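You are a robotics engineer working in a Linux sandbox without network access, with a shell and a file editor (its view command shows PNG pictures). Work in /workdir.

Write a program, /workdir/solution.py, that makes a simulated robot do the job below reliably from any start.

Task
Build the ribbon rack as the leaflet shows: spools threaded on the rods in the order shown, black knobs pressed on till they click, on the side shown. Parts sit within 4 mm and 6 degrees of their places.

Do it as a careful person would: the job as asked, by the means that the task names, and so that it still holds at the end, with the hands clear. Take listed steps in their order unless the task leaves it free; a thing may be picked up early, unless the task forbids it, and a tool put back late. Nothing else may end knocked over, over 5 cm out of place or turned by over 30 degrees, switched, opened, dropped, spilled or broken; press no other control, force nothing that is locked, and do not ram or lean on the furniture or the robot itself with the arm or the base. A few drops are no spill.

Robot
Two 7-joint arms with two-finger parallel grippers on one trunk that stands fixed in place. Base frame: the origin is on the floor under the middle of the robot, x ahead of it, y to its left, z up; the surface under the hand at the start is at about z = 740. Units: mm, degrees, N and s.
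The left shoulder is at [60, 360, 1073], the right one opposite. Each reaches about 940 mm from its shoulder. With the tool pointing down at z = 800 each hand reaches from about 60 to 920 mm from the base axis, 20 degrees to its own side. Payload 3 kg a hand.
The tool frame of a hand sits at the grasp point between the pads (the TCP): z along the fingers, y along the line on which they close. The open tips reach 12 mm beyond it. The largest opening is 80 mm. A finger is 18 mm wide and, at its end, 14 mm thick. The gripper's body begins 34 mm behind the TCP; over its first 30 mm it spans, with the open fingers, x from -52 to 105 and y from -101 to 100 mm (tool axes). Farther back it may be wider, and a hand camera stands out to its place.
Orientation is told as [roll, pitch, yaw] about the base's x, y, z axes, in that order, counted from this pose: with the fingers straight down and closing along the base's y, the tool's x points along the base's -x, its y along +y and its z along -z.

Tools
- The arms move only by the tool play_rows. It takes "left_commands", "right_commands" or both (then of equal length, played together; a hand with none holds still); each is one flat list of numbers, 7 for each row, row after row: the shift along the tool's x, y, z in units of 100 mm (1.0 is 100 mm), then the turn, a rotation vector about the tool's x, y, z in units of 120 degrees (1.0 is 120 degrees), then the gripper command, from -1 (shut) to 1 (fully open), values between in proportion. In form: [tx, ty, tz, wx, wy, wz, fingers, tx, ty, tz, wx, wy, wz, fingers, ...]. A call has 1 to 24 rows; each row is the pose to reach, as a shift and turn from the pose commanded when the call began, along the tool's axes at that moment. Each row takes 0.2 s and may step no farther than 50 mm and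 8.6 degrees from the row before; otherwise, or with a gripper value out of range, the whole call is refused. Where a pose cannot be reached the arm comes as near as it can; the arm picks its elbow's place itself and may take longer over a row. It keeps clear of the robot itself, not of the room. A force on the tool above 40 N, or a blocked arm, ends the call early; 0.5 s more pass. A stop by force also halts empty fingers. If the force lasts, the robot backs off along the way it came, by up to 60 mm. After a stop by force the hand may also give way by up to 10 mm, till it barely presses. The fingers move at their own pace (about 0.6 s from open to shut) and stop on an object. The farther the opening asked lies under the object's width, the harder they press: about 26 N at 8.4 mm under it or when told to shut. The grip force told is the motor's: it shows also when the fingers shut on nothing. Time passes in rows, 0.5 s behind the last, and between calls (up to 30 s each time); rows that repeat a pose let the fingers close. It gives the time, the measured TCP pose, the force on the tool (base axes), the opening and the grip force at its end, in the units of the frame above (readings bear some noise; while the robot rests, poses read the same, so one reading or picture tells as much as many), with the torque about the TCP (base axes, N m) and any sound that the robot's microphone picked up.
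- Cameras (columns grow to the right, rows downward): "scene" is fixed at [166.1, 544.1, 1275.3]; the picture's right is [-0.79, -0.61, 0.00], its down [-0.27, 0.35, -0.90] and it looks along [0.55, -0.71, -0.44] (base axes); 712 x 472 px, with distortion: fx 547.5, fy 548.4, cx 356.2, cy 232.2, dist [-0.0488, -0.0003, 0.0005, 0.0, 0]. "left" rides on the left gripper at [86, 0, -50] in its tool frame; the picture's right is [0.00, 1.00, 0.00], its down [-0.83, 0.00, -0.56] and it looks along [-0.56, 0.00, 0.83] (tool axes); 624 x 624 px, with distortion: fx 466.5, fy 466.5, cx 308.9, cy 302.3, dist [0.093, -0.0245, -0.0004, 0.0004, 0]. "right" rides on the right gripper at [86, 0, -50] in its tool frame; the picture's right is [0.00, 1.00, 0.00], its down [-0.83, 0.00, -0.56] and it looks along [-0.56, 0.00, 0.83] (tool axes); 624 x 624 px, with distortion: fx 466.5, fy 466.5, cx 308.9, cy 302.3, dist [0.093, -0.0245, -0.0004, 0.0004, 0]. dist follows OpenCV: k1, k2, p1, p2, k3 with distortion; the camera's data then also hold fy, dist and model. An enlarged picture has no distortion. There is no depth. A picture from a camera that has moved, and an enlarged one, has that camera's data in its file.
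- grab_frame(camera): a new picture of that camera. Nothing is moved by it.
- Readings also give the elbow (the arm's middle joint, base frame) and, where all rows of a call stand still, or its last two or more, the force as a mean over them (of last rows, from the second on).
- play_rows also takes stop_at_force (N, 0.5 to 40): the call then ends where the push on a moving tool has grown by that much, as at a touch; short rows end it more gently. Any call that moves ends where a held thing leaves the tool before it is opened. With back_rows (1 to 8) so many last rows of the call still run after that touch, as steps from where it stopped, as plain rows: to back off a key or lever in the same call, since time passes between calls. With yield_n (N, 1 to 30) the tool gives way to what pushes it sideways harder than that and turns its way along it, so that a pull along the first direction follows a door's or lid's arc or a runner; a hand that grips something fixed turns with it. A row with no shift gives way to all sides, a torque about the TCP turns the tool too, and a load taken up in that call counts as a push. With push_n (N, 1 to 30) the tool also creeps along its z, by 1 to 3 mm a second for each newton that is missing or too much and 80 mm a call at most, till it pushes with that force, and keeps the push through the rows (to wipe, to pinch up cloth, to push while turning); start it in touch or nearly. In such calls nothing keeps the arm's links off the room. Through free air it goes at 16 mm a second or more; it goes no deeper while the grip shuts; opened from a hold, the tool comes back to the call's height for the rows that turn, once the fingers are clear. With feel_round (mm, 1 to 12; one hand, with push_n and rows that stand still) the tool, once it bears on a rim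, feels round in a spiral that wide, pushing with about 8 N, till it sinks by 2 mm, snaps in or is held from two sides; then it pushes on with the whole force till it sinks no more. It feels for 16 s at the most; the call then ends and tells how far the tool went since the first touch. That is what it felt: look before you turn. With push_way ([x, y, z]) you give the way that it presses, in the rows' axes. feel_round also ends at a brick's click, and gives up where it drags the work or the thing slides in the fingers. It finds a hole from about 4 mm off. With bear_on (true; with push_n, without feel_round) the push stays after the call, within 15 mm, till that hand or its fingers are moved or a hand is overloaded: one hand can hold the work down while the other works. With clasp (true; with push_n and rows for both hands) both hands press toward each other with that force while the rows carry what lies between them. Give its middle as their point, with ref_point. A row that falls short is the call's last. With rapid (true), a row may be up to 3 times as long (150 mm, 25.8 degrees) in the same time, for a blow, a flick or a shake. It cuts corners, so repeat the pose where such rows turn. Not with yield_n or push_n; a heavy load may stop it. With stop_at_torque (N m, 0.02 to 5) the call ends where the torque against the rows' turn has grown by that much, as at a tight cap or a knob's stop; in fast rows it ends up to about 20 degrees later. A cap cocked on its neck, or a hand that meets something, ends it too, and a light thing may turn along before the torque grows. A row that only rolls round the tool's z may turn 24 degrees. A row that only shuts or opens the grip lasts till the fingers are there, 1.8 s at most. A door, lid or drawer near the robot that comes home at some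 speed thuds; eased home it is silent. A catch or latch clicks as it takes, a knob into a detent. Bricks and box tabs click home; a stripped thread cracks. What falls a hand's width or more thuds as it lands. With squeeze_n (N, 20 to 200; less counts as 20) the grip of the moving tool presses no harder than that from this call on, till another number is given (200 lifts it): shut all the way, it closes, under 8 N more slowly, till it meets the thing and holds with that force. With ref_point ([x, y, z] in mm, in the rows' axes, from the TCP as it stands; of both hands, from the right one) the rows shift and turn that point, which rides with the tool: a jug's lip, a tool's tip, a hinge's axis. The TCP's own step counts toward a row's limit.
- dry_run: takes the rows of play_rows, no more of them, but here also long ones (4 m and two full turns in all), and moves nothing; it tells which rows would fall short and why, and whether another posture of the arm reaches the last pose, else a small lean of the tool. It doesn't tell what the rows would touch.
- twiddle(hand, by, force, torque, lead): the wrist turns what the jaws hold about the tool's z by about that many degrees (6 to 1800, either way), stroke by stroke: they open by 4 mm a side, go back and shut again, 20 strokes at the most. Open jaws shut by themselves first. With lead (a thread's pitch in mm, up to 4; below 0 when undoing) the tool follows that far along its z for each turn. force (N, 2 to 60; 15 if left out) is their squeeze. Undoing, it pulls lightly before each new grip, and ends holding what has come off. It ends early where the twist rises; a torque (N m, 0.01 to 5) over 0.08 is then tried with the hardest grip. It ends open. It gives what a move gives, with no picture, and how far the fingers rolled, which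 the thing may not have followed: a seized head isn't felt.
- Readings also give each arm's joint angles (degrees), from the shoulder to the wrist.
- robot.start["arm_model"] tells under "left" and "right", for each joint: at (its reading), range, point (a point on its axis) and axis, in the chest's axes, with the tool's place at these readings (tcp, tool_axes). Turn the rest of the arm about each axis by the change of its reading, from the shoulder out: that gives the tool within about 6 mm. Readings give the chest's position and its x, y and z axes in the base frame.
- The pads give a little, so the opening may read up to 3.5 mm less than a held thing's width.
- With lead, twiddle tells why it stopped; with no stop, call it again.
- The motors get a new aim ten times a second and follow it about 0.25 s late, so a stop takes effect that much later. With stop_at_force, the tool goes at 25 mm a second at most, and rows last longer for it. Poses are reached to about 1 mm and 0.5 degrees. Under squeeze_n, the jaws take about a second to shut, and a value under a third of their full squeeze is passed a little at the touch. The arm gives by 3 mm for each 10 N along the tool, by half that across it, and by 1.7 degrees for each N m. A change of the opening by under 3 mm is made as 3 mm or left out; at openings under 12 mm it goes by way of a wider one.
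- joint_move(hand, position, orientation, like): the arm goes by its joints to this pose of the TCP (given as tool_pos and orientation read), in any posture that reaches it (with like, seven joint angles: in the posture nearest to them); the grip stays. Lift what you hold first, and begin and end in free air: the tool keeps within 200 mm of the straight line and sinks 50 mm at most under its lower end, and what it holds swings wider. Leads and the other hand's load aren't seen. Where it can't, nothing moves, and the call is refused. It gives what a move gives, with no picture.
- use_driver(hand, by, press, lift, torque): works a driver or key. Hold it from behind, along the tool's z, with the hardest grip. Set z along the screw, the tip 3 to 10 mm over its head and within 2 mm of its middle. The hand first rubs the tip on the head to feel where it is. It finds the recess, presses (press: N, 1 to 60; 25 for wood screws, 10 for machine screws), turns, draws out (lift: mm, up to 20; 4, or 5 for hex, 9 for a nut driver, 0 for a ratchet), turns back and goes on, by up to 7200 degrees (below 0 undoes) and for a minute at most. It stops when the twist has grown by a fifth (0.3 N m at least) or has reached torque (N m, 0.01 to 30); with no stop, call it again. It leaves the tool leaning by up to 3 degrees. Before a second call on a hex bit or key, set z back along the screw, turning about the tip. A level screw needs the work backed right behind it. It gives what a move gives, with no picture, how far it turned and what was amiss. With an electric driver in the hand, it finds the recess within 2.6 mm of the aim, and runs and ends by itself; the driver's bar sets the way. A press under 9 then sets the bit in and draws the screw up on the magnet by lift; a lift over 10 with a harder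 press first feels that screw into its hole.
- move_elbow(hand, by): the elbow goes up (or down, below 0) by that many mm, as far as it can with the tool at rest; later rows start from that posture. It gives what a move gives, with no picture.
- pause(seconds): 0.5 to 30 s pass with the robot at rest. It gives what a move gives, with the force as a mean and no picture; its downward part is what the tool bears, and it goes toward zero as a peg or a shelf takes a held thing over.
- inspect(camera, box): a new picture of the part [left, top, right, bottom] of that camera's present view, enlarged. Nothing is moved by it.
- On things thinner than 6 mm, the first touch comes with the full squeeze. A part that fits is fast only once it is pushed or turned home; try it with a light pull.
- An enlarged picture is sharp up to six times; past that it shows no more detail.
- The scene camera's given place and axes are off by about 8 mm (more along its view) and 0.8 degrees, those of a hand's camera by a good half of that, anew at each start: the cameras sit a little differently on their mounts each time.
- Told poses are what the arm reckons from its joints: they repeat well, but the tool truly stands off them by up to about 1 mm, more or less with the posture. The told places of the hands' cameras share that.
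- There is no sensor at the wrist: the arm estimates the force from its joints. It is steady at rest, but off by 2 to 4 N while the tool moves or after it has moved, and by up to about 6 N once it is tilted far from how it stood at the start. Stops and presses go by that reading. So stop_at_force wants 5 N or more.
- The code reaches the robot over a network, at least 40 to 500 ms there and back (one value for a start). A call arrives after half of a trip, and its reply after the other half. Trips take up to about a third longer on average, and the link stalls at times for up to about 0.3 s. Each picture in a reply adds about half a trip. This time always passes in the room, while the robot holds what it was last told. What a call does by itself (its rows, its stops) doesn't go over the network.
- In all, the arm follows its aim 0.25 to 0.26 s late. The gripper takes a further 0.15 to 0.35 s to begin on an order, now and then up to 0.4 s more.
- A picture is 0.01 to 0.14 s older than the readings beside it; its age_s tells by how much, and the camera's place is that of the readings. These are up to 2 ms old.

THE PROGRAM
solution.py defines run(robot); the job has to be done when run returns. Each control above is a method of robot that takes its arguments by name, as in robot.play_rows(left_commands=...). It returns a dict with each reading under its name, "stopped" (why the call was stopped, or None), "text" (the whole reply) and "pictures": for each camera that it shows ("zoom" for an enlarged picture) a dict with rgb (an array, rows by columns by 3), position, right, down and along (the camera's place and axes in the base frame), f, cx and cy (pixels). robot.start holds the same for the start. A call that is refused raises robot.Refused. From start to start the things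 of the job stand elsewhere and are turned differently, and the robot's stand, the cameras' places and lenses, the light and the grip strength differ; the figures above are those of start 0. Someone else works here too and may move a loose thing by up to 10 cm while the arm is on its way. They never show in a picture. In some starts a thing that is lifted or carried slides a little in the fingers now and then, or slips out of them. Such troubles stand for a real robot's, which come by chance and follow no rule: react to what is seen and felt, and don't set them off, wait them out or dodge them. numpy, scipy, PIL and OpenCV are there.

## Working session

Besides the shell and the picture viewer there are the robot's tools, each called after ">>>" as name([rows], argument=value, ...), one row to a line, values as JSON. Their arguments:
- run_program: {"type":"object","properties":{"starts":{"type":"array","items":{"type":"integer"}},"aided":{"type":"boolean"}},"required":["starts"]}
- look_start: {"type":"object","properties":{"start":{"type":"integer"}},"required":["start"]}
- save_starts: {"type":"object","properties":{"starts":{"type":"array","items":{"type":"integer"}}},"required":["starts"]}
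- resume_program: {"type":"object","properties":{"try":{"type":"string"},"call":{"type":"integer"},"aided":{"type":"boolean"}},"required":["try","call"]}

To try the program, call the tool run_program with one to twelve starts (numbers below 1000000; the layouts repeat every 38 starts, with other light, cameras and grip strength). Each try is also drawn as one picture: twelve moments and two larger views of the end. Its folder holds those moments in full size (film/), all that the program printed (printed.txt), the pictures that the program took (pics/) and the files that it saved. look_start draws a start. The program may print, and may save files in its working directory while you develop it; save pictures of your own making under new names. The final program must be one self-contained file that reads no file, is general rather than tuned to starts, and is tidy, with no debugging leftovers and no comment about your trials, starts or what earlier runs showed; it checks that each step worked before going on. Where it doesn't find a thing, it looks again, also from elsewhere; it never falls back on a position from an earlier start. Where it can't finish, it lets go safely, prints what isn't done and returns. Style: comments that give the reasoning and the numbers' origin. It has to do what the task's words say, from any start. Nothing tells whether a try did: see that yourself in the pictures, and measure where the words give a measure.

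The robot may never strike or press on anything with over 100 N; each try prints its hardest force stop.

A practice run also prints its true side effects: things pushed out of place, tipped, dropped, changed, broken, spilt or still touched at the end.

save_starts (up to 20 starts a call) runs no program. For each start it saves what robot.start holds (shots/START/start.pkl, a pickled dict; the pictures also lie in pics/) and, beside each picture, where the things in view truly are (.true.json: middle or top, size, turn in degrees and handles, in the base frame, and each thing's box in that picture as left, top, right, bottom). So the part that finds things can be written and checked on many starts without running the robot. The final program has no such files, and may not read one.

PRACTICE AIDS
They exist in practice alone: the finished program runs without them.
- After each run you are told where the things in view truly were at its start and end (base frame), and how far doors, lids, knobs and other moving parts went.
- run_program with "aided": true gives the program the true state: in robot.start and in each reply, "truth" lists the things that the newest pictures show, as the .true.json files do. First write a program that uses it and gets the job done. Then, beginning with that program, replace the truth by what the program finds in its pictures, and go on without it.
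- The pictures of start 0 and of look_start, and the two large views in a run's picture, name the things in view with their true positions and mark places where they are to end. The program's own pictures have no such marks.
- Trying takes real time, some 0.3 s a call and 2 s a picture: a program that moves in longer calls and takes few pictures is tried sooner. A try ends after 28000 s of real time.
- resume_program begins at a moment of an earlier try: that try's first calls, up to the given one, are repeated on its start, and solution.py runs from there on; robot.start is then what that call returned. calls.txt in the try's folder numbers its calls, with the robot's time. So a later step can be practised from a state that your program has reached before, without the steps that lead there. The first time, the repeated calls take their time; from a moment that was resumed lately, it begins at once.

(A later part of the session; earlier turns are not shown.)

```bash
cd /workdir && cat src/p6_stock.py
```

```text
# --------------------------------------------------------------------------
# Keeping track of the parts
# --------------------------------------------------------------------------

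GROUND = ('mat', 'bench')
# A label's colour over that of the card around it, which takes the light and the cast out.
LABELS = {'red': (0.88, 0.27, 0.36), 'orange': (1.07, 0.74, 0.47), 'yellow': (1.10, 1.14, 0.65),
          'green': (0.36, 0.83, 0.56), 'teal': (0.30, 0.93, 1.19), 'blue': (0.28, 0.46, 1.21),
          'purple': (0.52, 0.31, 1.09), 'pink': (1.11, 0.87, 1.35), 'white': (1.16, 1.34, 1.77),
          'black': (0.20, 0.22, 0.28)}
# How far from where it was seen a part may be taken up again, as x, y, z and turns about them.
# Spools and knobs may lean over the mat's edge.
SPREADS = {'base': (4, 4, 0.7, 0.2, 0.2, 2), 'rail': (9, 4, 1, 1, 1, 2),
           'spool': (4, 4, 2, 6, 6, 0.01), 'knob': (3, 3, 3, 4, 12, 0.01),
           'side': (2, 2, 1, 1, 0.3, 0.5), 'rod': (2, 2, 1, 1.5, 1.5, 0.01),
           'loaded rod': (3, 3, 3, 2, 2, 0.01), 'layout': (4, 4, 4, 0.4, 0.4, 1)}
# The share of edges borne out: a part in plain view has over 0.8, a look-alike up to 0.7.
SURE, LIKELY = 0.78, 0.55
FALLEN = 0.62      # for several views together, which never agree quite as well
# How a fallen part may lie, as (step of yaw, pitches, rolls): level, or else leaning.
ATTITUDES = {'side': [(5, [0], [0, 90, -90]), (6, [0, 10, -10], range(-105, 106, 15))],
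             'rail': [(4, [0], [0, 90]), (5, range(8, 65, 8), [0, 90])],
             'spool': [(15, [0, 90], [0]), (20, range(15, 76, 15), [0])],
             'knob': [(15, [0, 90, 180], [0]), (20, [50, 70, 115, 135], [0])],
             'loaded rod': [(5, [0, 90], [0]), (5, range(50, 83, 8), [0])]}


def label_colour(view, spool):
    """The name of the colour on the face that the view shows."""
    face = 10 * np.sign(carry(inv(spool.at), view.pose[:3, 3])[2])
    points = [carry(spool.at, ring(radius, face, 48)) for radius in (17, 25.4)]
    shown = view.shows(points[0]) & view.shows(points[1])
    if not shown.any():
        return None
    label, card = (view.colour(p[shown]) + 5 for p in points)
    log('    ratio', label / card)  #DBG
    # A bright picture clips, so colours are only compared up to 245.
    return min(LABELS, key=lambda name: np.linalg.norm(
        np.log(np.minimum(label, 245) / np.minimum(card * LABELS[name], 245))))


def looks_right(edges, least):
    """Are the edges there, and has the thing the colour that it should?"""
    view, thing = edges.view, edges.thing
    if edges.support < least:
        return False
    if thing.name in LABELS:
        return label_colour(view, thing) == thing.name
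    if thing.kind == 'knob':
        shade = view.colours(edges.pixels[None] * 0.7 + edges.pixels.mean(0) * 0.3)[0]
        return np.median(shade, 0).max() < 0.6 * np.median(view.image)
    if thing.kind == 'rail':
        # Wooden; and if its outline leaves doubt, it must not run on like a strip of the bench.
        def along(*xs):
            return carry(thing.at, [(x, 0, 10) for x in xs]) + (0, 0, 6)

        red, _, blue = view.colour(along(*range(-70, 71, 10)))
        steps = [np.log((view.colour(along(72 * end)) + 10) / (view.colour(along(94 * end)) + 10))
                 for end in (1, -1) if view.shows(along(72 * end, 94 * end)).all()]
        ends = edges.support > 0.86 or all(np.linalg.norm(step) > 0.15 for step in steps)
        return red > 1.05 * blue and ends
    return True


def joint_support(matches):
    """The share of a thing's edges that several views bear out; nothing if they show few."""
    counts = np.array([len(edges.points) for edges in matches])
    if sum(edges.share for edges in matches) < 0.3 * len(matches):
        return 0.0
    return counts @ [edges.support for edges in matches] / counts.sum()


class Stock(Ways):
    """Finds the parts and keeps their places up to date."""

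    def __init__(self, robot):
        super().__init__(robot)
        self.mat = self.base = None
        self.rods = []
        # The parts whose places are not known.
        self.astray = ([Thing('spool', None, colour) for colour in LABELS]
                       + [Thing(kind, None) for kind in ('rail', 'rail', 'knob', 'knob')])

    def named(self, name):
        return [part for part in self.parts + self.astray if part.name == name]

    def lose(self, part):
        part.join(None)
        self.parts.remove(part)
        self.astray.append(part)

    def regain(self, part, at):
        part.at = at
        self.astray.remove(part)
        self.parts.append(part)
        log('   found', part.name, (inv(self.mat.at) @ np.r_[part.middle, 1])[:3].round(1), 'x', part.at[:3, 0].round(2), 'z', part.at[:3, 2].round(2))  #DBG

    def in_the_way(self):
        """What may hide something from a camera."""
        return self.parts + [thing for thing in self.furniture if thing.kind in ('stand', 'holder')]

    def level_at(self, point):
        """The height of the mat, or of the bench beside it."""
        x, y, _ = carry(inv(self.mat.at), point)
        return MAT_Z if MAT_X[0] < x < MAT_X[1] and MAT_Y[0] < y < MAT_Y[1] else BENCH_Z

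    def levelled(self, part):
        """The nearest pose in which the part would rest on the mat, the bench or the base."""
        up, foot = part.at[2, :3], part.middle
        if part.kind in BOARDS or abs(up[2]) > 0.7:
            level_up = up * (np.abs(up) == np.abs(up).max())
        else:
            level_up = np.r_[unit(up[:2]), 0]
            if part.kind == 'knob':      # it lies on its head; the mat's edge may prop its flange
                foot, flange = carry(part.at, [(0, 0, 10), (0, 0, KNOB_LENGTH)])
                level_up[2] = 0.3 * (self.level_at(flange) > self.level_at(foot))
        R = part.at[:3, :3] @ Rotation.align_vectors([up], [level_up])[0].as_matrix()
        T = pose(R, part.middle) @ shift(*-middle_of(part.kind))
        levels = [self.level_at(foot)]
        if clearance(np.array([(*foot[:2], MAT_Z + 9)]), 0, [self.base]) < 0:
            levels = [MAT_Z + BASE_TOP] + [MAT_Z + SLOT_FLOOR] * (part.kind == 'side')
        return raised(T, min(levels - carry(T, SKINS[part.kind])[:, 2].min(), key=abs))

    def rest(self, edges):
        """One view tells height poorly, so a loose part that nearly lies level is taken to."""
        part = edges.thing
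        if part.kind not in SKINS or part.carrier or part.witnesses:
            return edges
        twin = Thing(part.kind, self.levelled(part))
        if not part.is_at(twin.at, 6, 12 if part.kind == 'knob' else 5):
            return edges
        rested = fit(twin, edges.view, [other for other in self.in_the_way() if other is not part],
                     (3, 3, 0.1, 0.1, 0.1, 3), shift(*twin.middle))
        if rested.support < edges.support - 0.2:
            return edges
        part.at, rested.thing = twin.at, part
        return rested

    def spot(self, view, kind):
        """Level parts of this kind that the view shows and that are not known, as matched edges."""
        known = self.in_the_way()
        if kind == 'spool':
            guesses = [[T] for T in Plan(view, MAT_Z + 20).likely_places(kind, 10, [0], 12)]
        elif kind == 'knob':
            guesses = []
            for spot in Plan(view, MAT_Z + 10, known).dark_spots():
                x, y, _ = carry(inv(self.mat.at), spot)
                if BENCH_FRONT - 10 < x < MAT_X[1] and abs(y) < MAT_Y[1] + 30 and len(guesses) < 8:
                    p = [*spot[:2], self.level_at(spot)]
                    # A spot lies nearer to a lying knob's head than to its flange.
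                    lying = [Thing(kind, resting(kind, p, yaw) @ shift(z=4))
                             for yaw in range(0, 360, 30)]
                    guesses.append([self.levelled(knob) for knob in lying]
                                   + [shift(*p), raised(shift(*p), KNOB_LENGTH) @ turn('x', 180)])
        else:
            plan = Plan(view, MAT_Z + 20, known)
            guesses = [[T] for T in plan.likely_places(kind, 20, np.arange(-90, 90, 2.5), 6)]
        found = []
        for poses in guesses:
            if self.is_taken(Thing(kind, poses[0]), found):
                continue
            fits = [fit(Thing(kind, T), view, known, SPREADS[kind]) for T in poses]
            edges = self.rest(max(fits, key=lambda edges: edges.support))
            if kind == 'rail' and edges.support > LIKELY:
                edges = self.slide_along(edges, known)
            log('   spot', kind, edges.thing.middle.round(1), 'support', round(edges.support, 2), 'share', round(edges.share, 2), looks_right(edges, SURE))  #DBG
            if edges.share > 0.6 and looks_right(edges, SURE):
                found += [] if self.is_taken(edges.thing, found) else [edges]
        return sorted(found, key=lambda edges: -edges.support)

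    def is_taken(self, thing, found=()):
        """Would the thing lie in another, or off the bench?"""
        others = self.in_the_way() + [edges.thing for edges in found]
        x, y, _ = carry(inv(self.mat.at), thing.middle)
        return (not (BENCH_FRONT - 15 < x < 190 and abs(y) < 560)
                or clearance(thing.middle[None], 0, others) < 3)

    def slide_along(self, edges, others):
        """A rail's long edges also fit where it has slid along them, so try other places too."""
        rail, best = edges.thing, edges
        for x in sorted(range(-108, 109, 9), key=abs) if edges.support < 0.93 else ():
            twin = Thing('rail', rail.at @ shift(x))
            found = fit(twin, edges.view, [other for other in others if other is not rail],
                        (3, 0.7, 0.3, 0.2, 0.1, 0.5), twin.at)
            if found.support > best.support + 0.06 and found.share > 0.7 * edges.share:
                best = found
        log('   along', round(edges.support, 2), round(best.support, 2), untwist(inv(rail.at) @ best.thing.at).round(1))  #DBG
        rail.at, best.thing = best.thing.at, rail
        return best

    def confirm(self, part, view, spread=None):
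        """Refit a part: True if it is there, False if it is gone, None if the view cannot tell."""
        before = part.at
        edges = self.rest(fit_views(part, [view] + part.witnesses, self.in_the_way(),
                                    SPREADS[part.kind] if spread is None else spread)[0])
        if part.kind == 'rail' and not part.carrier and not part.witnesses:
            edges = self.slide_along(edges, self.in_the_way())
        there = looks_right(edges, LIKELY)
        log('   confirm', part.name, 'support', round(edges.support, 2), 'share', round(edges.share, 2), there, 'moved', untwist(inv(before) @ part.at).round(1), 'at', part.middle.round(1))  #DBG
        if not there or len(edges.points) < 30:
            part.at = before
            return False if edges.share > 0.6 else None
        return True

    def take_stock(self, view, *but):
        """Strike off the small parts that are gone from their places, and add those that show."""
        for part in self.things(*but):
            if part.kind in SMALL_PARTS and not part.carrier:
                in_view = Edges(view, part, self.in_the_way()).share > 0.8
                if in_view and self.confirm(part, view) is False:
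                    self.lose(part)
        for kind in SMALL_PARTS:
            if any(part.kind == kind for part in self.astray):
                for edges in self.spot(view, kind):
                    name = label_colour(view, edges.thing) if kind == 'spool' else kind
                    for part in [part for part in self.astray if part.name == name][:1]:
                        self.regain(part, edges.thing.at)

    # ---- the first look round

    def find_mat(self, view):
        """Place the mat by its edges, holders and stands, and with it the room."""
        places = Plan(view, MAT_Z + 6).likely_places('layout', 6, np.arange(-5, 5.5, 1), 4)
        fits = [fit(Thing('layout', T), view, [], SPREADS['layout']) for T in places]
        best = max(fits, key=lambda edges: edges.support * min(edges.share, 0.4), default=None)
        log('   mat', np.round([(e.support, e.share) for e in fits], 2).tolist())  #DBG
        if best is None or best.support < 0.5 or best.share < 0.25:
            return False
        self.lay_out(flat_pose(*best.thing.at[:2, 3], MAT_Z, heading(best.thing.at[:3, 0])))
        return True

    def lay_out(self, M):
        """Set down all that goes with the mat's pose."""
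        self.mat = Thing('mat', M)
        self.furniture = ([self.mat] + [Thing(kind, M) for kind in ('bench', 'room', 'cloths')]
                          + [Thing('stand', M @ shift(y=y)) for y in STANDS]
                          + [Thing('holder', M @ shift(x, y)) for x, y in HOLDERS])
        self.base = Thing('base', M @ shift(x=-20))
        self.rods = [Thing('rod', M @ shift(x, y)) for x, y in HOLDERS]
        self.parts = [self.base, *self.rods] + [Thing('side', M @ shift(y=y)) for y in STANDS]
        self.bad_ground = [Thing('before the mat', M), Thing('over the rack', self.base.at)]
        self.bad_ground[1].join(self.base)
        self.lane = carry(M, [(-200, y, 0) for y in (-140, 0, 140)])
        for arm in self.arms:
            arm.parked = arm.posture_over(M[1, 3] + 420 * arm.outward)

    def find_base(self, view, ahead):
        """Find the base, with what is built on it; of its two like ends, take that lying ahead."""
        base, before, found = self.base, self.base.at, []
        others = [thing for thing in self.in_the_way() if base not in (thing, thing.carrier)]
        plan = Plan(view, MAT_Z + BASE_TOP, others)
        for base.at in plan.likely_places('base', BASE_TOP, ahead + np.arange(-90, 90, 2.5), 6):
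            edges = fit(base, view, self.in_the_way(), SPREADS['base'])
            log('   spot base', base.middle.round(1), round(heading(base.at[:3, 0]), 1), 'support', round(edges.support, 2), 'share', round(edges.share, 2))  #DBG
            if edges.share > 0.25 and edges.support > 0.65:
                found.append((edges.support, base.at))
        base.at = max(found, key=lambda pair: pair[0], default=(0, before))[1]
        return bool(found)

    def calibrate(self, arm, views):
        """Find how the camera sits on the hand: each spool must lie at one place in all views."""
        spools, matches = [], []
        for view in views:
            for edges in self.spot(view, 'spool'):
                name = edges.thing.name = label_colour(view, edges.thing)
                same = [spool for spool in spools if spool.name == name
                        and np.linalg.norm(spool.middle - edges.thing.middle) < 25]
                spools += [] if same else [edges.thing]
                # Keep the matched points where they are on the spool as it was first seen.
                edges.thing = (same or [edges.thing])[0]
                matches.append(edges)
        for _ in range(2):
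            guesses = []
            for spool in spools:
                if angle_between(spool.at[:3, 2], Z_AXIS) < 3:
                    spool.at = shift(*spool.middle[:2], MAT_Z + SPOOL_HEIGHT / 2)
                    guesses.append(Guess(spool, (9, 9, 0.5, 0.3, 0.3, 0.01)))
                else:
                    guesses.append(Guess(spool, (9, 9, 5, 5, 5, 0.01)))
            adjust(guesses, matches, arm)
            log('  calibrated', arm.side, arm.mount, [round(float(np.median(np.abs(e.misses))), 2) for e in matches])  #DBG
            # A spool that was moved between two views does not fit, and is left out.
            matches = [edges for edges in matches if np.median(np.abs(edges.misses)) < 1]
        return len(matches) - len({edges.thing for edges in matches}) >= 4

    def overviews(self, arms):
        """Pictures of the middle of the mat, and of each arm's own half from several sides."""
        for arm, (x, y, distance, yaw, slant) in itertools.product(arms, (
                (-135, 20, 390, 0, 20), (-80, 270, 350, 0, 24), (-70, 270, 330, -50, 30),
                (-70, 270, 320, 60, 30), (-100, 280, 230, 20, 20))):
            targets = carry(self.mat.at, [(x - back, y * arm.outward, 0) for back in (0, 30, 60)])
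            poses = [camera_pose(target, distance, yaw * arm.outward, slant) for target in targets]
            if not arm.held and self.go_to(arm, poses):
                yield arm.look()

    def first_look(self):
        """Find the mat, set up both cameras and take stock."""
        left, right = self.arms
        for arm, x, y in ((left, 640, -40), (right, 640, -40), (left, 660, 60), (right, 660, -140)):
            if self.go_to(arm, [camera_pose(np.array([x, y, MAT_Z]), 410, 0, 20)]):
                if self.find_mat(arm.look()):
                    break
        else:
            raise Trouble('the mat with the kit is nowhere to be seen')
        views = {}
        for arm in (arm, arm.partner):
            views[arm] = list(self.overviews([arm]))
            if not self.calibrate(arm, views[arm]):
                raise Trouble(f'the {arm.side} camera sees too few spools to be set up')
        self.find_mat(views[arm][0])
        # The rack is built with its tall end to the back or, on a crosswise base, to the right.
        if not any(self.find_base(view, -45) for view in views[left] + views[right]):
            raise Trouble('the base is nowhere to be seen')
        for pair in itertools.zip_longest(views[left], views[right]):
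            for view in filter(None, pair):
                self.take_stock(view)

    # ---- parts that have fallen or were moved

    def nearest_arms(self, point):
        return sorted(self.arms, key=lambda arm: np.linalg.norm(arm.tool[:3, 3] - point))

    def views_of(self, point, distance, yaws, slants=(45, 35)):
        """Pictures of a point from aslant, along those of these headings that an arm manages."""
        for arm, yaw in itertools.product(self.nearest_arms(point), yaws):
            poses = [camera_pose(point, distance, yaw, slant) for slant in slants]
            if not arm.held and self.go_to(arm, poses):
                yield arm.look()

    def guesses(self, part, views, centre):
        """Lists of poses that a fallen part may have, those that are cheapest to find first."""
        yield list(part.haunts.values())
        ground = [thing for thing in self.things() if thing.kind != 'room']
        # It may also have slid under something that stands out from the rack or a rod.
        reliefs = [Relief(centre, things)
                   for things in (ground, [thing for thing in ground if not thing.carrier])]
        for step, pitches, rolls in ATTITUDES[part.kind]:
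            attitudes = [turn('z', yaw) @ turn('y', pitch) @ turn('x', roll) for yaw, pitch, roll
                         in itertools.product(range(0, 360, step), pitches, rolls)]
            for relief in reliefs:
                yield [T for view in views
                       for T in relief.likely_poses(view, part.kind, attitudes, 6)]

    def refine(self, part, views, at):
        """Fit a twin of the part to the views, starting from this pose."""
        twin = Thing(part.kind, at, part.name)
        for spread in ((4, 4, 4, 5, 5, 4), (1.5, 1.5, 1.5, 1.5, 1.5, 1.5)):
            matches = fit_views(twin, views, self.in_the_way(), spread)
        return matches

    def right_way_round(self, part, views, matches):
        """A rail differs from its upturned self only by the notches, a rod by its knob's colour."""
        at = matches[0].thing.at
        upturned = at @ shift(*2 * middle_of(part.kind)) @ turn('x', 180)
        if part.kind == 'rail':
            return max(matches, self.refine(part, views, upturned), key=joint_support)
        if part.kind == 'loaded rod':
            head, knob = (sum(view.colour(carry(T, ring(5, 7))).sum() for view in views)
                          for T in (at, upturned))
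            matches[0].thing.at = at if knob < head else upturned
        return matches

    def could_rest(self, thing):
        """Does it lie free, and touch other things on all sides of its middle?"""
        skin, things = thing.skin[::2], self.things()
        gaps = np.min([solid.distance(carry(inv(other.at), skin))
                       for other in things for solid in other.solids], 0)
        reach = (skin[gaps < 5] - thing.middle) @ ring(1, 0, 8).T
        return not self.is_taken(thing) and (reach > -8).any(0).all()

    def hunt(self, part, centre):
        """Look from three sides for a part that may lie anyhow near this point."""
        centre = np.array([*centre[:2], MAT_Z + 20])
        views = list(itertools.islice(
            self.views_of(centre, 310, (0, 65, -65, 35, -35, 100, -100), (30, 20, 40)), 3))
        for view in views:
            self.take_stock(view)
        for count, poses in enumerate(self.guesses(part, views, centre)):
            if part not in self.astray or len(views) < 2:
                break
            fits = [self.refine(part, views, T) for T in poses]
            for matches in sorted(fits, key=joint_support, reverse=True):
                twin = matches[0].thing
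                log('   hunt', part.name, twin.middle.round(), 'z', twin.at[:3, 2].round(2), round(joint_support(matches), 2), [(round(e.support, 2), round(e.share, 2), looks_right(e, LIKELY)) for e in matches], self.could_rest(twin))  #DBG
                if joint_support(matches) < FALLEN:
                    break
                if (any(looks_right(edges, LIKELY) for edges in matches)
                        and (count == 0 or self.could_rest(twin))):
                    self.regain(part, self.right_way_round(part, views, matches)[0].thing.at)
                    part.witnesses = [] if part.is_at(self.levelled(part), 3, 3) else views
                    break

    def seek(self, part):
        """Find a part that is astray: where it was last, else anywhere on the mat."""
        if part.at is not None:
            self.hunt(part, part.middle)
        views = self.overviews(self.arms)
        while part in self.astray and part.kind in SMALL_PARTS and (view := next(views, None)):
            self.take_stock(view)
        tiles = carry(self.mat.at, box((-170, -10), (-290, -100, 100, 290), (0,)))
        if part.at is not None:
            tiles = sorted(tiles, key=lambda centre: np.linalg.norm(centre - part.middle))
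        for centre in tiles:
            if part in self.astray:
                self.hunt(part, centre)
```

```bash
cd /workdir && cat lg.sh; cat src/dev.py; W=190 ./lg.sh 041_start13 | head -120
```

```text
#!/bin/bash
# lg.sh NNN [from] [to]
grep -vE "ratio|rows|swing (left|right)|fingers|  view|confirm (red|teal|blue|white|yellow|purple|pink|green|orange|black)|spot" runs/$1*/log.txt | sed -E 's/ +/ /g; s/support/s/; s/share/sh/' | cut -c1-${W:-150} | sed -n "${2:-1},${3:-200}p"
import pickle as _pk, os as _os, time as _time
np.set_printoptions(precision=2, suppress=True, linewidth=200)
_LOG = [None]
def log(*a):
    if _LOG[0] is None: _LOG[0] = open('log.txt', 'a', buffering=1) if 'runs' in _os.getcwd() else False
    print(*a, file=_LOG[0] or None)
def extras(r):
    ex = {k: v for k, v in r.items() if not k.startswith(('left_', 'right_', 'chest', 'left joints', 'right joints')) and k not in ('t', 'text', 'truth', 'pictures') and v is not None and not k.startswith('stopped in')}
    if 'stopped' in ex: ex['stopped'] = ex['stopped'][:110]
    return ex or ''

def draw(view, matches, scale=1, crop=False):
    from PIL import Image, ImageDraw
    im = np.clip(view.image, 0, 255); im = (im / 255) ** 0.75 * 255
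    im = Image.fromarray(im.astype(np.uint8)); im = im.resize((im.width * scale, im.height * scale), Image.BICUBIC); d = ImageDraw.Draw(im)
    allp = []
    for e in matches:
        if not len(e.points): continue
        ok = (e.weights > 0.5) & (np.abs(e.misses) < 1.5)
        for p, g in zip((e.pixels + 0.5) * scale, ok):
            d.rectangle([p[0] - .7, p[1] - .7, p[0] + .7, p[1] + .7], fill=(0, 255, 0) if g else (255, 0, 255))
        p = (e.pixels.mean(0) + .5) * scale; allp.append(e.pixels * scale)
        d.text(tuple(p), f'{e.thing.name[:6]} {e.support:.2f}', fill=(255, 255, 0), stroke_width=1, stroke_fill=(0, 0, 0), font_size=13)
    if crop and allp:
        P = np.vstack(allp); c = (P.min(0) + P.max(0)) / 2; h = (P.max(0) - P.min(0)).max() / 2 + 20
        im = im.crop((int(c[0] - h), int(c[1] - h), int(c[0] + h), int(c[1] + h)))
    return im

_N = [0]
def save_view(arm, reply):
    _N[0] += 1; _TRUTH[0] = reply.get('truth')
    c = dict(reply['pictures']['zoom']); c['rgb'] = cv2.imencode('.png', np.asarray(c['rgb']))[1]
    c.update(tool=arm.tool, gap=arm.gap, side=arm.side, mount=arm.mount.copy(), truth=reply.get('truth'), call=_PRE[0] + getattr(arm.robot.robot, '_n', 0) - 1,
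             reading={k: v for k, v in reply.items() if k not in ('pictures', 'truth')}, held=arm.held and (arm.held.kind, arm.held.name, arm.held.place), partner=(arm.partner.tool, arm.partner.gap))
    _pk.dump(c, open(f'v{_N[0]:03d}.pkl', 'wb'))
    d = untwist(arm.tool @ inv(arm.aim)); log(f'  view v{_N[0]:03d} call', c['call'], 'seen-aim', (arm.tool[:3, 3] - arm.aim[:3, 3]).round(2), d[3:].round(2))
class FakeArm:
    def __init__(s, side): s.mount = np.zeros(6); s.side = side; s.held = None
    hand = property(lambda s: hand_things(s.tool, s.gap))
def load_view(f, arms=None):
    c = _pk.load(open(f, 'rb')); c['rgb'] = cv2.imdecode(c['rgb'], 1)
    arm = FakeArm(c['side']) if arms is None else arms.setdefault(c['side'], FakeArm(c['side']))
    if arms is None: arm.mount = c['mount']
    arm.tool, arm.gap = c['tool'], c['gap']
    arm.partner = FakeArm('x'); arm.partner.tool, arm.partner.gap = c.get('partner', (shift(z=3000), 80))
    v = View(arm, c); v.raw = c
    return v

_PRE = [0]
def checkpoint(w, name):
    link = w.robot; n = w.ncalls = _PRE[0] + link.robot._n - 1
    w.robot = None
    for a in w.arms: a.robot = None; a.reading = {k: v for k, v in a.reading.items() if k != 'pictures'}
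    _pk.dump(_plain(w), open(f'state_{name}.pkl', 'wb'))
    w.robot = link
    for a in w.arms: a.robot = link
    log('CHECKPOINT', name, 'call', n, 't', max(a.reading['t'] for a in w.arms), 'clock', round(_time.time() - _T0))
_T0 = _time.time()
def _plain(w):
    import io
    class P(_pk.Pickler):
        def persistent_id(s, o):
            return o.__name__ if isinstance(o, type) and o.__name__ in globals() and o.__module__ == __name__ else None
    b = io.BytesIO(); P(b).dump(w.__dict__); return b.getvalue()
def restore(cls, robot, path, pre=None):
    import io
    class U(_pk.Unpickler):
        def persistent_load(s, n): return globals()[n]
    w = cls.__new__(cls); w.__dict__.update(U(io.BytesIO(_pk.load(open(path, 'rb')))).load()); w.robot = robot = robot and Link(robot)
    _PRE[0] = pre or getattr(w, 'ncalls', 0)
    for a in w.arms:
        a.robot = robot
        if not hasattr(a, 'aim'): a.aim = a.tool
    return w
_TRUTH = [None]
def truth_of(arm, word):
    return [(t['name'][-9:], t['centre'], t['yaw'], t['tilt']) for t in _TRUTH[0] or [] if any(x in t['name'] for x in word.split())]
def go_on(robot, path, first, last=99, pre=None):
    w = restore(Builder, robot, path, pre)
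    w.sides_in_order = lambda: w._order
    steps = w.steps(); del w.sides_in_order
    for k, (name, step, args) in enumerate(steps, 1):
        if first < k <= last:
            w.persist(step, *args); checkpoint(w, k)
    return w
 mat [[0.72, 0.67], [0.27, 0.7], [0.32, 0.72], [0.3, 0.6]]
 calibrated left [-5.04 0.01 -3.04 0.04 -0.14 -0.1 ] [0.18, 0.17, 0.21, 0.17, 0.25, 0.28, 0.21, 0.18, 0.25, 0.22, 0.21, 0.19, 0.36, 0.27, 0.2, 0.13, 0.15, 0.28, 0.34, 0.23]
 calibrated left [-5.05 0.01 -3.04 0.04 -0.14 -0.1 ] [0.18, 0.17, 0.21, 0.17, 0.25, 0.28, 0.21, 0.18, 0.25, 0.23, 0.21, 0.19, 0.36, 0.27, 0.2, 0.13, 0.15, 0.28, 0.34, 0.23]
 calibrated right [-6.64 -4.66 8.07 -0.01 0.65 -0.15] [0.39, 0.37, 0.15, 0.14, 0.21, 0.12, 0.23, 0.17, 0.3, 0.16, 0.23, 0.33, 0.26, 0.23, 0.19, 0.17]
 calibrated right [-6.62 -4.67 8.18 -0. 0.65 -0.15] [0.4, 0.31, 0.15, 0.15, 0.23, 0.12, 0.23, 0.17, 0.3, 0.13, 0.23, 0.33, 0.26, 0.22, 0.19, 0.19]
 mat [[0.64, 0.68], [0.44, 0.46], [0.39, 0.46], [0.32, 0.64]]
 found green [-240.3 186.7 9.3] x [0.96 0. 0.26] z [-0.26 0.02 0.96]
 found orange [-31.5 257.2 10. ] x [ 1. -0. 0.] z [-0. -0. 1.]
 along 0.88 0.88 [0. 0. 0. 0. 0. 0.]
 along 0.89 0.89 [0. 0. 0. 0. 0. 0.]
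 along 0.58 0.65 [-9. -0. -0. 0. -0. -0.]
 found rail [ -29.8 -183.5 10. ] x [0.99 0.11 0. ] z [-0. 0. 1.]
 found rail [ 6.3 188.8 10. ] x [ 1. -0.06 0. ] z [-0. -0. 1.]
 found red [ -34.6 -258.2 10. ] x [1. 0. 0.] z [-0. 0. 1.]
 found knob [-193.4 -207.1 12. ] x [ 0. 0. -1.] z [-0.41 0.91 -0. ]
 along 0.86 0.86 [0. 0. 0. 0. 0. 0.]
 confirm rail s 0.86 sh 1.0 True moved [ 0. 0.5 0. 0. 0. -0.1] at [762.2 195.9 759. ]
 found blue [ 62.4 256.8 10. ] x [1. 0. 0.] z [-0. 0. 1.]
 found pink [-66. 347.4 10. ] x [1. 0. 0.] z [-0. -0. 1.]
 found black [ 62. 342.7 10. ] x [1. 0. 0.] z [-0. 0. 1.]
 along 0.83 0.83 [0. 0. 0. 0. 0. 0.]
 confirm rail s 0.83 sh 1.0 True moved [-0.4 0.4 -0. -0. 0. 0.4] at [ 719.6 -176. 759. ]
 confirm knob s 0.95 sh 1.0 True moved [ 0. -0.1 0.2 -0.4 -0. -0. ] at [ 556. -197.1 761. ]
 found white [ 43.9 -341.3 10. ] x [ 1. 0. -0.] z [ 0. -0. 1.]
 found teal [ 37.1 -269.3 10. ] x [ 1. -0. -0.] z [ 0. -0. 1.]
 found purple [-126. -341.7 10. ] x [1. 0. 0.] z [-0. -0. 1.]
 found yellow [-131.6 -244.7 10. ] x [ 1. -0. 0.] z [-0. -0. 1.]
 found knob [-228.4 -257.8 12. ] x [-0. -0. -1.] z [-1. 0.09 -0. ]
 along 0.88 0.88 [0. 0. 0. 0. 0. 0.]
 confirm rail s 0.88 sh 1.0 True moved [ 0. -0.2 -0. -0. 0. -0.1] at [762.2 195.6 759. ]
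 along 0.9 0.9 [0. 0. 0. 0. 0. 0.]
 confirm rail s 0.9 sh 1.0 True moved [-0.2 -0.1 -0. 0. 0. 0.1] at [ 719.4 -176.1 759. ]
 confirm knob s 1.0 sh 1.0 True moved [ 0. 0.1 -0. 0.3 0. 0. ] at [ 556. -197.1 761. ]
 confirm knob s 0.97 sh 1.0 True moved [ 0. -0.3 -0. -0.4 -0. -0. ] at [ 520.3 -247.2 761. ]
 along 0.88 0.88 [0. 0. 0. 0. 0. 0.]
 confirm rail s 0.88 sh 1.0 True moved [-0.3 -0.1 0. 0. -0. 0.2] at [761.9 195.6 759. ]
 along 0.85 0.85 [0. 0. 0. 0. 0. 0.]
 confirm rail s 0.85 sh 1.0 True moved [ 0.2 0.4 0. -0. -0. -0.3] at [ 719.5 -175.7 759. ]
 confirm knob s 0.94 sh 1.0 True moved [-0. 0.1 -0.3 -0.1 0. 0. ] at [ 555.9 -197.4 761. ]
 confirm knob s 0.88 sh 1.0 True moved [ 0. 0.7 0. 1. -0. 0. ] at [ 520.2 -247.6 761. ]
CHECKPOINT 0 call 27 t 40.0 clock 190
later green 0.0
later knob 2.2
later yellow 0.2
later knob 1.8
CHECKPOINT 1 call 27 t 40.0 clock 269
costs [0.81]
pick side right cost 0.8 [ 13. 0. 93. 0. 180. 0.] 34 tool z [ 0. 0. -1.] t 40.0
 confirm side s 0.87 sh 0.9 True moved [-1.2 -1.1 -0. -0. 0. -0.1] at [ 749.4 -132.3 811.5]
 confirm side s 0.81 sh 0.76 True moved [-0.1 0.1 0. 0.2 -0. 0.1] at [ 749.3 -132.5 811.5]
 hold side s 0.85 sh 0.51 moved [ 0. -0.44 -0. -0.18 0. -0.07]
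 hold side s 0.76 sh 0.51 moved [ 0. -0.08 -0. 0.08 0. 0.02]
 confirm base s 0.89 sh 0.29 True moved [-0.7 0.8 -0.8 -0.1 0. -0.2] at [777.9 27. 757.2]
 hold side s 0.75 sh 0.51 moved [ 0. 0.01 -0. 0.03 0. -0.02]
 confirm base s 0.86 sh 0.38 True moved [ 0.1 0.2 -0.7 -0.1 0. -0. ] at [778. 27.2 757.3]
SIDE left 6 0 36.9
 hold side s 0.76 sh 0.51 moved [ 0. 0.02 0. -0.08 0. 0.01]
 confirm base s 0.84 sh 0.36 True moved [-0.4 -0.2 -0.9 -0.1 0.1 -0. ] at [777.6 27.1 757.1]
 confirm base s 0.87 sh 0.3 True moved [ 1.1 -1.1 0.6 -0.1 0. 0.2] at [778.6 25.9 757.7]
 WATCH side s 0.76 sh 0.87 moved [ 3.65 0.1 0.85 0.02 10.86 0.04]
SIDE left 10 0 23.1
 hold side s 0.85 sh 0.5 moved [-0. -0.12 0. -0.01 -0. -0.03]
 confirm base s 0.89 sh 0.34 True moved [ 0.1 0.1 -0.7 -0.1 0. 0.1] at [777.7 27.2 757.3]
SIDE left 10 3 19.9
 hold side s 0.87 sh 0.5 moved [-0. -0.01 0. -0.01 -0. -0. ]
 confirm base s 0.88 sh 0.32 True moved [-0.7 -0.2 -0.5 -0.1 0. -0.1] at [777. 27. 757.5]
SIDE left 10 -3 23.1
TROUBLE the side does not go into its slot
 hold side s 0.84 sh 0.5 moved [ 0. 0.07 -0. 0.01 0. -0.05]
 confirm base s 0.9 sh 0.26 True moved [ 1. -0.4 -0.5 -0.1 0. 0.2] at [778. 26.6 757.5]
 hold side s 0.82 sh 0.5 moved [ 0. -0.02 -0. 0.01 0. 0.02]
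 confirm base s 0.85 sh 0.24 True moved [-0.1 0.3 -0.5 -0. 0. -0.1] at [777.9 26.9 757.5]
SIDE left 6 0 44.8
 hold side s 0.83 sh 0.5 moved [ 0. -0.03 -0. 0. 0. 0.03]
 confirm base s 0.88 sh 0.31 True moved [-1. 0.1 -0.6 -0.1 0.1 -0.1] at [776.9 27.2 757.4]
 confirm base s 0.91 sh 0.32 True moved [ 1.7 -1.3 -0.2 -0. 0. 0.1] at [778.5 25.7 757.2]
 WATCH side s 0.31 sh 0.91 moved [ 4.99 0.19 8.55 -0.05 1.43 -0.01]
SIDE left 10 0 24.9
 hold side s 0.83 sh 0.5 moved [ 0. 0.01 0. -0.01 0. -0.01]
 confirm base s 0.87 sh 0.31 True moved [-0. -0.1 -0.4 -0.1 0. -0. ] at [776.9 27.1 757.6]
SIDE left 10 3 23.9
 hold side s 0.82 sh 0.5 moved [ 0. 0.03 -0. 0. 0. -0.03]
 confirm base s 0.88 sh 0.3 True moved [ 0.1 -0.1 -0.4 -0.1 0. 0. ] at [777. 27. 757.6]
SIDE left 10 -3 23.4
TROUBLE the side does not go into its slot
 hold side s 0.77 sh 0.5 moved [-0. 0.03 0. -0.09 -0. 0.04]
 confirm side s 0.74 sh 0.84 True moved [ 7.1 0.9 -0. 0.1 0. 0.2] at [640.1 15.6 811.5]
costs [0.74]
pick side right cost 0.7 [ 13. 0. 93. 0. 180. 0.] 34 tool z [-0. -0. -1.] t 150.3
 confirm side s 0.65 sh 0.9 True moved [ 0.3 -0. -0. 0. 0. 0.1] at [640.1 15.9 811.5]
 confirm side s 0.73 sh 0.76 True moved [ 0.1 -0.2 0. 0. -0. 0.1] at [640.3 15.9 811.5]
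 hold side s 0.8 sh 0.5 moved [-0. -0.55 -0. -0.05 -0. -0.03]
 hold side s 0.81 sh 0.5 moved [-0. -0.03 -0. 0.06 -0. -0.01]
 confirm base s 0.82 sh 0.29 True moved [ 1.2 0.2 -0.5 -0. 0. -0.1] at [778.2 27.1 757.5]
 hold side s 0.81 sh 0.5 moved [-0. -0.02 -0. 0.01 -0. 0.02]
 confirm base s 0.83 sh 0.22 True moved [-1.1 0.3 -0.6 -0.1 0. 0.1] at [777.1 27.5 757.4]
SIDE left 6 0 4.9
 confirm base s 0.88 sh 0.16 True moved [-1. 0.3 -0.2 -0. 0. 0. ] at [776.1 27.8 757.8]
SLIDE [ 5.1 3.9 6.3 0.8 -1.1 -0.6]
 confirm base s 0.51 sh 0.81 False moved [-1.7 1.1 -0.9 -0.1 0. -0.1] at [706.3 12.5 757.1]
 confirm base s 0.52 sh 0.82 False moved [-3.3 1.2 -1.1 -0.2 0. -0.1] at [704.7 12.6 756.9]
TROUBLE the base has been moved
costs [0.03]
pick side right cost 0.0 [ 13. 0. 93. 0. 180. 0.] 34 tool z [ 0.02 0.01 -1. ] t 200.0
 confirm side s 0.58 sh 0.9 True moved [ 0.7 0.3 1.2 -0.1 -0.1 0.6] at [705.5 -51.4 822.1]
 confirm side s 0.71 sh 0.76 True moved [-0.5 -0.2 -0. -0.1 -0. 0. ] at [705.1 -51.5 822.1]
 hold side s 0.71 sh 0.51 moved [-0. -0.82 -0. -0.2 -0. 0.45]
 hold side s 0.72 sh 0.51 moved [ 0. -0.01 0. 0.08 0. -0.06]
 confirm base s 0.9 sh 0.29 True moved [-0.1 -0.6 -0.5 -0. 0. -0.2] at [762.7 10.4 757.5]
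 hold side s 0.73 sh 0.51 moved [ 0. 0.17 0. 0.14 0. -0.16]
 confirm base s 0.88 sh 0.23 True moved [-0.5 0. -0.5 -0.1 0. -0. ] at [762.3 10.5 757.5]
SIDE left 6 0 7.7
 hold side s 0.73 sh 0.51 moved [ 0. 0.23 0. 0.16 0. -0.25]
 confirm base s 0.93 sh 0.22 True moved [-0.5 0.5 -0.3 -0. 0. 0.4] at [761.8 11. 757.7]
 confirm base s 0.98 sh 0.42 True moved [ 1. -0.2 -0.4 -0.1 -0.1 -0.2] at [762.8 10.8 757.3]
 WATCH side s 0.3 sh 0.86 moved [-1.39 0.09 5.96 -0.03 3.16 -0.02]
SIDE left 10 0 7.7
 hold side s 0.74 sh 0.51 moved [ 0. -0. 0. -0.02 0. 0.03]
 confirm base s 0.9 sh 0.21 True moved [-0.5 0.9 -0.3 -0. 0. 0. ] at [761.3 11.8 757.7]
SIDE left 10 3 16.2
```

```bash
cd /workdir && grep -n "" runs/041_start13/log.txt | grep -vE "ratio|spot|confirm (red|teal|blue|white|yellow|purple|pink|green|orange|black)" | sed -E 's/ +/ /g' | awk '/pick side/{f=1} f' | cut -c1-230 | head -60; cat runs/041_start13/printed.txt | tail -30
```

```text
332:pick side right cost 0.8 [ 13. 0. 93. 0. 180. 0.] 34 tool z [ 0. 0. -1.] t 40.0
333: fingers right 34 -> 33.8 grip 0.0 F [0. 0.8 0.1] 
334: swing right [ 763.5 -131.1 916.7] err [ 0.1 0.4 0.3 -0.2 0.2 0.1] gap 33.8 [16 44 2 76 -2 60 20] dq 1.9 t 73.8 
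335: view v012 call 30 seen-aim [-0.12 0.2 -0.19] [ 0.26 0.13 -0.04]
336: confirm side support 0.87 share 0.9 True moved [-1.2 -1.1 -0. -0. 0. -0.1] at [ 749.4 -132.3 811.5]
337: rows right [ 762.1 -132.7 882.3] err [ 0.3 -0.2 -0.3 -0.3 0.1 -0. ] F [-1.2 -0.1 2.1] gap 33.8 [16 46 2 78 -2 56 20] {'stop_at_force': 10.0} 
338: view v013 call 32 seen-aim [-0.14 0.08 0.36] [0.35 0.05 0.01]
339: confirm side support 0.81 share 0.76 True moved [-0.1 0.1 0. 0.2 -0. 0.1] at [ 749.3 -132.5 811.5]
340: rows right [ 762.2 -132.6 842.1] err [ 0. 0.2 -0.1 -0.2 0.1 0. ] F [-0.7 0.1 1. ] gap 33.8 [16 50 2 78 -2 53 20] {'stop_at_force': 10.0} 
341: fingers right 0 -> 12.1 grip 42.0 F [-1.5 0.2 1.1] 
342: rows right [ 762.1 -132.6 876.2] err [ 0.1 0.2 0.8 -0.2 0.1 0. ] F [ 1.1 -0.7 -1.5] gap 12.1 [16 46 2 78 -2 56 20] 
343: view v014 call 36 seen-aim [-0.37 0.14 -0.77] [ 0.16 0.14 -0.04]
344: hold side support 0.85 share 0.51 moved [ 0. -0.44 -0. -0.18 0. -0.07]
345: swing right [785. -35.3 895.4] err [ 2.5 0.8 0.2 0.3 0.4 -0.1] gap 12.1 [23 62 2 46 -2 72 28] dq 1.4 t 84.2 
346: view v015 call 38 seen-aim [-2.29 0.7 -0.27] [-0.23 0.35 0.1 ]
347: hold side support 0.76 share 0.51 moved [ 0. -0.08 -0. 0.08 0. 0.02]
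348: confirm base support 0.89 share 0.29 True moved [-0.7 0.8 -0.8 -0.1 0. -0.2] at [777.9 27. 757.2]
349: rows right [783. -31.8 885.9] err [ 3.2 3.1 -12.7 0.2 2.7 0. ] F [-1.2 -1.3 -0.6] gap 12.1 [24 61 2 50 -2 68 29] {'stop_at_force': 10.0} {'stopped': 'stopped in row 2 (right hand): the force on the tool changed by as much as 
350: view v016 call 40 seen-aim [0.04 0.02 0.02] [-0.01 -0.06 0.11]
351: hold side support 0.75 share 0.51 moved [ 0. 0.01 -0. 0.03 0. -0.02]
352: confirm base support 0.86 share 0.38 True moved [ 0.1 0.2 -0.7 -0.1 0. -0. ] at [778. 27.2 757.3]
353: rows right [782.2 -32.2 882.6] err [ 4. 2.5 -13.3 0.1 2.1 -0.1] F [-5.8 -0.9 -1.4] gap 12.1 [24 60 2 52 -2 67 29] {'stop_at_force': 10.0} {'stopped': 'stopped in row 5 (right hand): the force on the tool changed by as much as
354:SIDE left 6 0 36.9
355: rows right [780.6 -31. 871.9] err [ 1.6 1.1 -2.2 -0.1 -0.6 -0.1] F [-16.1 -1.3 5.4] gap 12.1 [24 60 2 54 -2 64 30] 
356: rows right [781.7 -31.1 871.1] err [ 9.5 3.5 1.9 -0.1 1.2 -0.4] F [-0.6 -0.5 -0.9] gap 12.1 [24 60 2 55 -2 64 29] {'stop_at_force': 10.0} {'stopped': 'stopped in row 2 (right hand): the force on the tool changed by as much as
357: view v017 call 44 seen-aim [-0.2 -0.12 -0.5 ] [-0.02 0.03 0.02]
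358: hold side support 0.76 share 0.51 moved [ 0. 0.02 0. -0.08 0. 0.01]
359: confirm base support 0.84 share 0.36 True moved [-0.4 -0.2 -0.9 -0.1 0.1 -0. ] at [777.6 27.1 757.1]
360: swing left [602.3 240.5 916.1] err [ 0.3 -0.1 0.3 0.1 0.1 -0. ] gap 79.9 [ -3 18 12 119 14 52 -68] dq 1.4 t 96.3 
361: swing left [779.5 129.2 950.9] err [ 0.1 -0.6 -0.3 0.2 -0. -0.1] gap 79.9 [ 0 44 15 77 27 59 -96] dq 0.3 t 98.3 
362: view v018 call 47 seen-aim [-0.44 0.63 -0.06] [0.03 0.15 0.02]
363: confirm base support 0.87 share 0.3 True moved [ 1.1 -1.1 0.6 -0.1 0. 0.2] at [778.6 25.9 757.7]
364: WATCH side support 0.76 share 0.87 moved [ 3.65 0.1 0.85 0.02 10.86 0.04]
365: rows right [781.2 -32. 867.8] err [13.2 2.8 0. -0.1 9.2 -0.6] F [-1.5 -1. 2.1] gap 12.1 [24 57 1 60 -4 58 30] {'stop_at_force': 10.0} {'stopped': 'stopped in row 4 (right hand): the force on the tool changed by as much as was
366:SIDE left 10 0 23.1
367: rows right [781.2 -31.6 868.2] err [ 0.1 0.4 0.5 -0.1 0.2 0. ] F [ 0.2 -0.7 -0.9] gap 12.1 [24 58 1 60 -3 58 30] 
368: rows right [781.1 -31.6 867.7] err [14.3 3.2 4. -0.2 7.4 -0.5] F [-0.8 -0.3 2. ] gap 12.1 [25 56 0 63 -4 55 31] {'stop_at_force': 10.0} {'stopped': 'stopped in row 2 (right hand): the force on the tool changed by as much as w
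369: view v019 call 51 seen-aim [ 0.06 -0.09 -0.34] [ 0.08 -0.03 0.1 ]
370: hold side support 0.85 share 0.5 moved [-0. -0.12 0. -0.01 -0. -0.03]
371: confirm base support 0.89 share 0.34 True moved [ 0.1 0.1 -0.7 -0.1 0. 0.1] at [777.7 27.2 757.3]
372: rows right [781. -30.8 866.4] err [14.1 0.7 1.5 -0. 5.1 -0.3] F [-0.2 0.9 -0.3] gap 12.1 [26 55 -1 66 -5 51 32] {'stop_at_force': 10.0} {'stopped': 'stopped in row 4 (right hand): the force on the tool changed by as much as w
373:SIDE left 10 3 19.9
374: rows right [781. -31.8 870.9] err [-0.1 -1. -0.4 -0. -0.7 0. ] F [-0.8 0.1 -2.2] gap 12.1 [26 54 -1 68 -5 50 32] 
375: rows right [781.1 -31.8 870.7] err [13.8 2.7 1.2 0. 4.1 -0.4] F [-0.4 -1.9 1.8] gap 12.1 [26 54 -1 68 -6 50 32] {'stop_at_force': 10.0} {'stopped': 'stopped in row 1 (right hand): the force on the tool changed by as much as w
376: view v020 call 55 seen-aim [-0.03 -0.2 0.02] [ 0.06 -0.01 0.03]
377: hold side support 0.87 share 0.5 moved [-0. -0.01 0. -0.01 -0. -0. ]
378: confirm base support 0.88 share 0.32 True moved [-0.7 -0.2 -0.5 -0.1 0. -0.1] at [777. 27. 757.5]
379: rows right [780.8 -32.1 870.2] err [12.6 5.7 -1.9 0. 3.6 -0.1] F [-0.2 0.6 -1.1] gap 12.1 [26 54 -1 69 -6 49 33] {'stop_at_force': 10.0} {'stopped': 'stopped in row 4 (right hand): the force on the tool changed by as much as 
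380:SIDE left 10 -3 23.1
381: rows right [781. -31.9 872. ] err [-0.3 0.2 -0.8 -0.1 -0.8 -0.1] F [-1.9 -0.2 -2.7] gap 12.1 [26 53 -2 70 -6 48 33] 
382:TROUBLE the side does not go into its slot
383: swing right [787.6 -33.3 897.2] err [ 1.7 2. -0.4 0.1 0.4 -0.1] gap 12.1 [26 53 -1 66 -5 53 32] dq 0.7 t 113.8 
384: view v021 call 61 seen-aim [-1.88 1.87 -0.15] [0.01 0.2 0.18]
385: hold side support 0.84 share 0.5 moved [ 0. 0.07 -0. 0.01 0. -0.05]
386: confirm base support 0.9 share 0.26 True moved [ 1. -0.4 -0.5 -0.1 0. 0.2] at [778. 26.6 757.5]
387: rows right [786.6 -33.8 893.2] err [ -0.6 1.8 -18.2 0.2 2.7 -0.1] F [-2.6 -0.4 -1.1] gap 12.1 [26 52 -2 68 -6 50 33] {'stop_at_force': 10.0} {'stopped': 'stopped in row 2 (right hand): the force on the tool changed by as much
388: view v022 call 63 seen-aim [ 0.05 0.05 -0.03] [ 0.06 -0. 0.05]
389: hold side support 0.82 share 0.5 moved [ 0. -0.02 -0. 0.01 0. 0.02]
390: confirm base support 0.85 share 0.24 True moved [-0.1 0.3 -0.5 -0. 0. -0.1] at [777.9 26.9 757.5]
391: rows right [786.1 -33.7 892.2] err [ -1. 1.6 -21.2 0. 2.1 -0.1] F [-1.9 -2.6 -1.3] gap 12.1 [26 52 -2 69 -6 49 33] {'stop_at_force': 10.0} {'stopped': 'stopped in row 3 (right hand): the force on the tool changed by as much a
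Trouble: the side does not go into its slot.
Trouble: the side does not go into its slot.
Trouble: the base has been moved.
Trouble: the base has been moved.
Trouble: the base has been moved.
Trouble: the base has been moved.
Trouble: the base has been moved.
Trouble: the base has been moved.
Not done: the right side, the left side, making room, the rear rail, the front rail, the blue spool, the purple spool, the pink spool, the white spool, the black spool, setting the upper knob on, pressing the upper knob home, the upper rod, the red spool, the orange spool, the yellow spool, the green spool, the teal spool, setting the lower knob on, pressing the lower knob home, the lower rod, checking the right side, checking the left side, checking the rear rail, checking the front rail, checking the upper rod.
```

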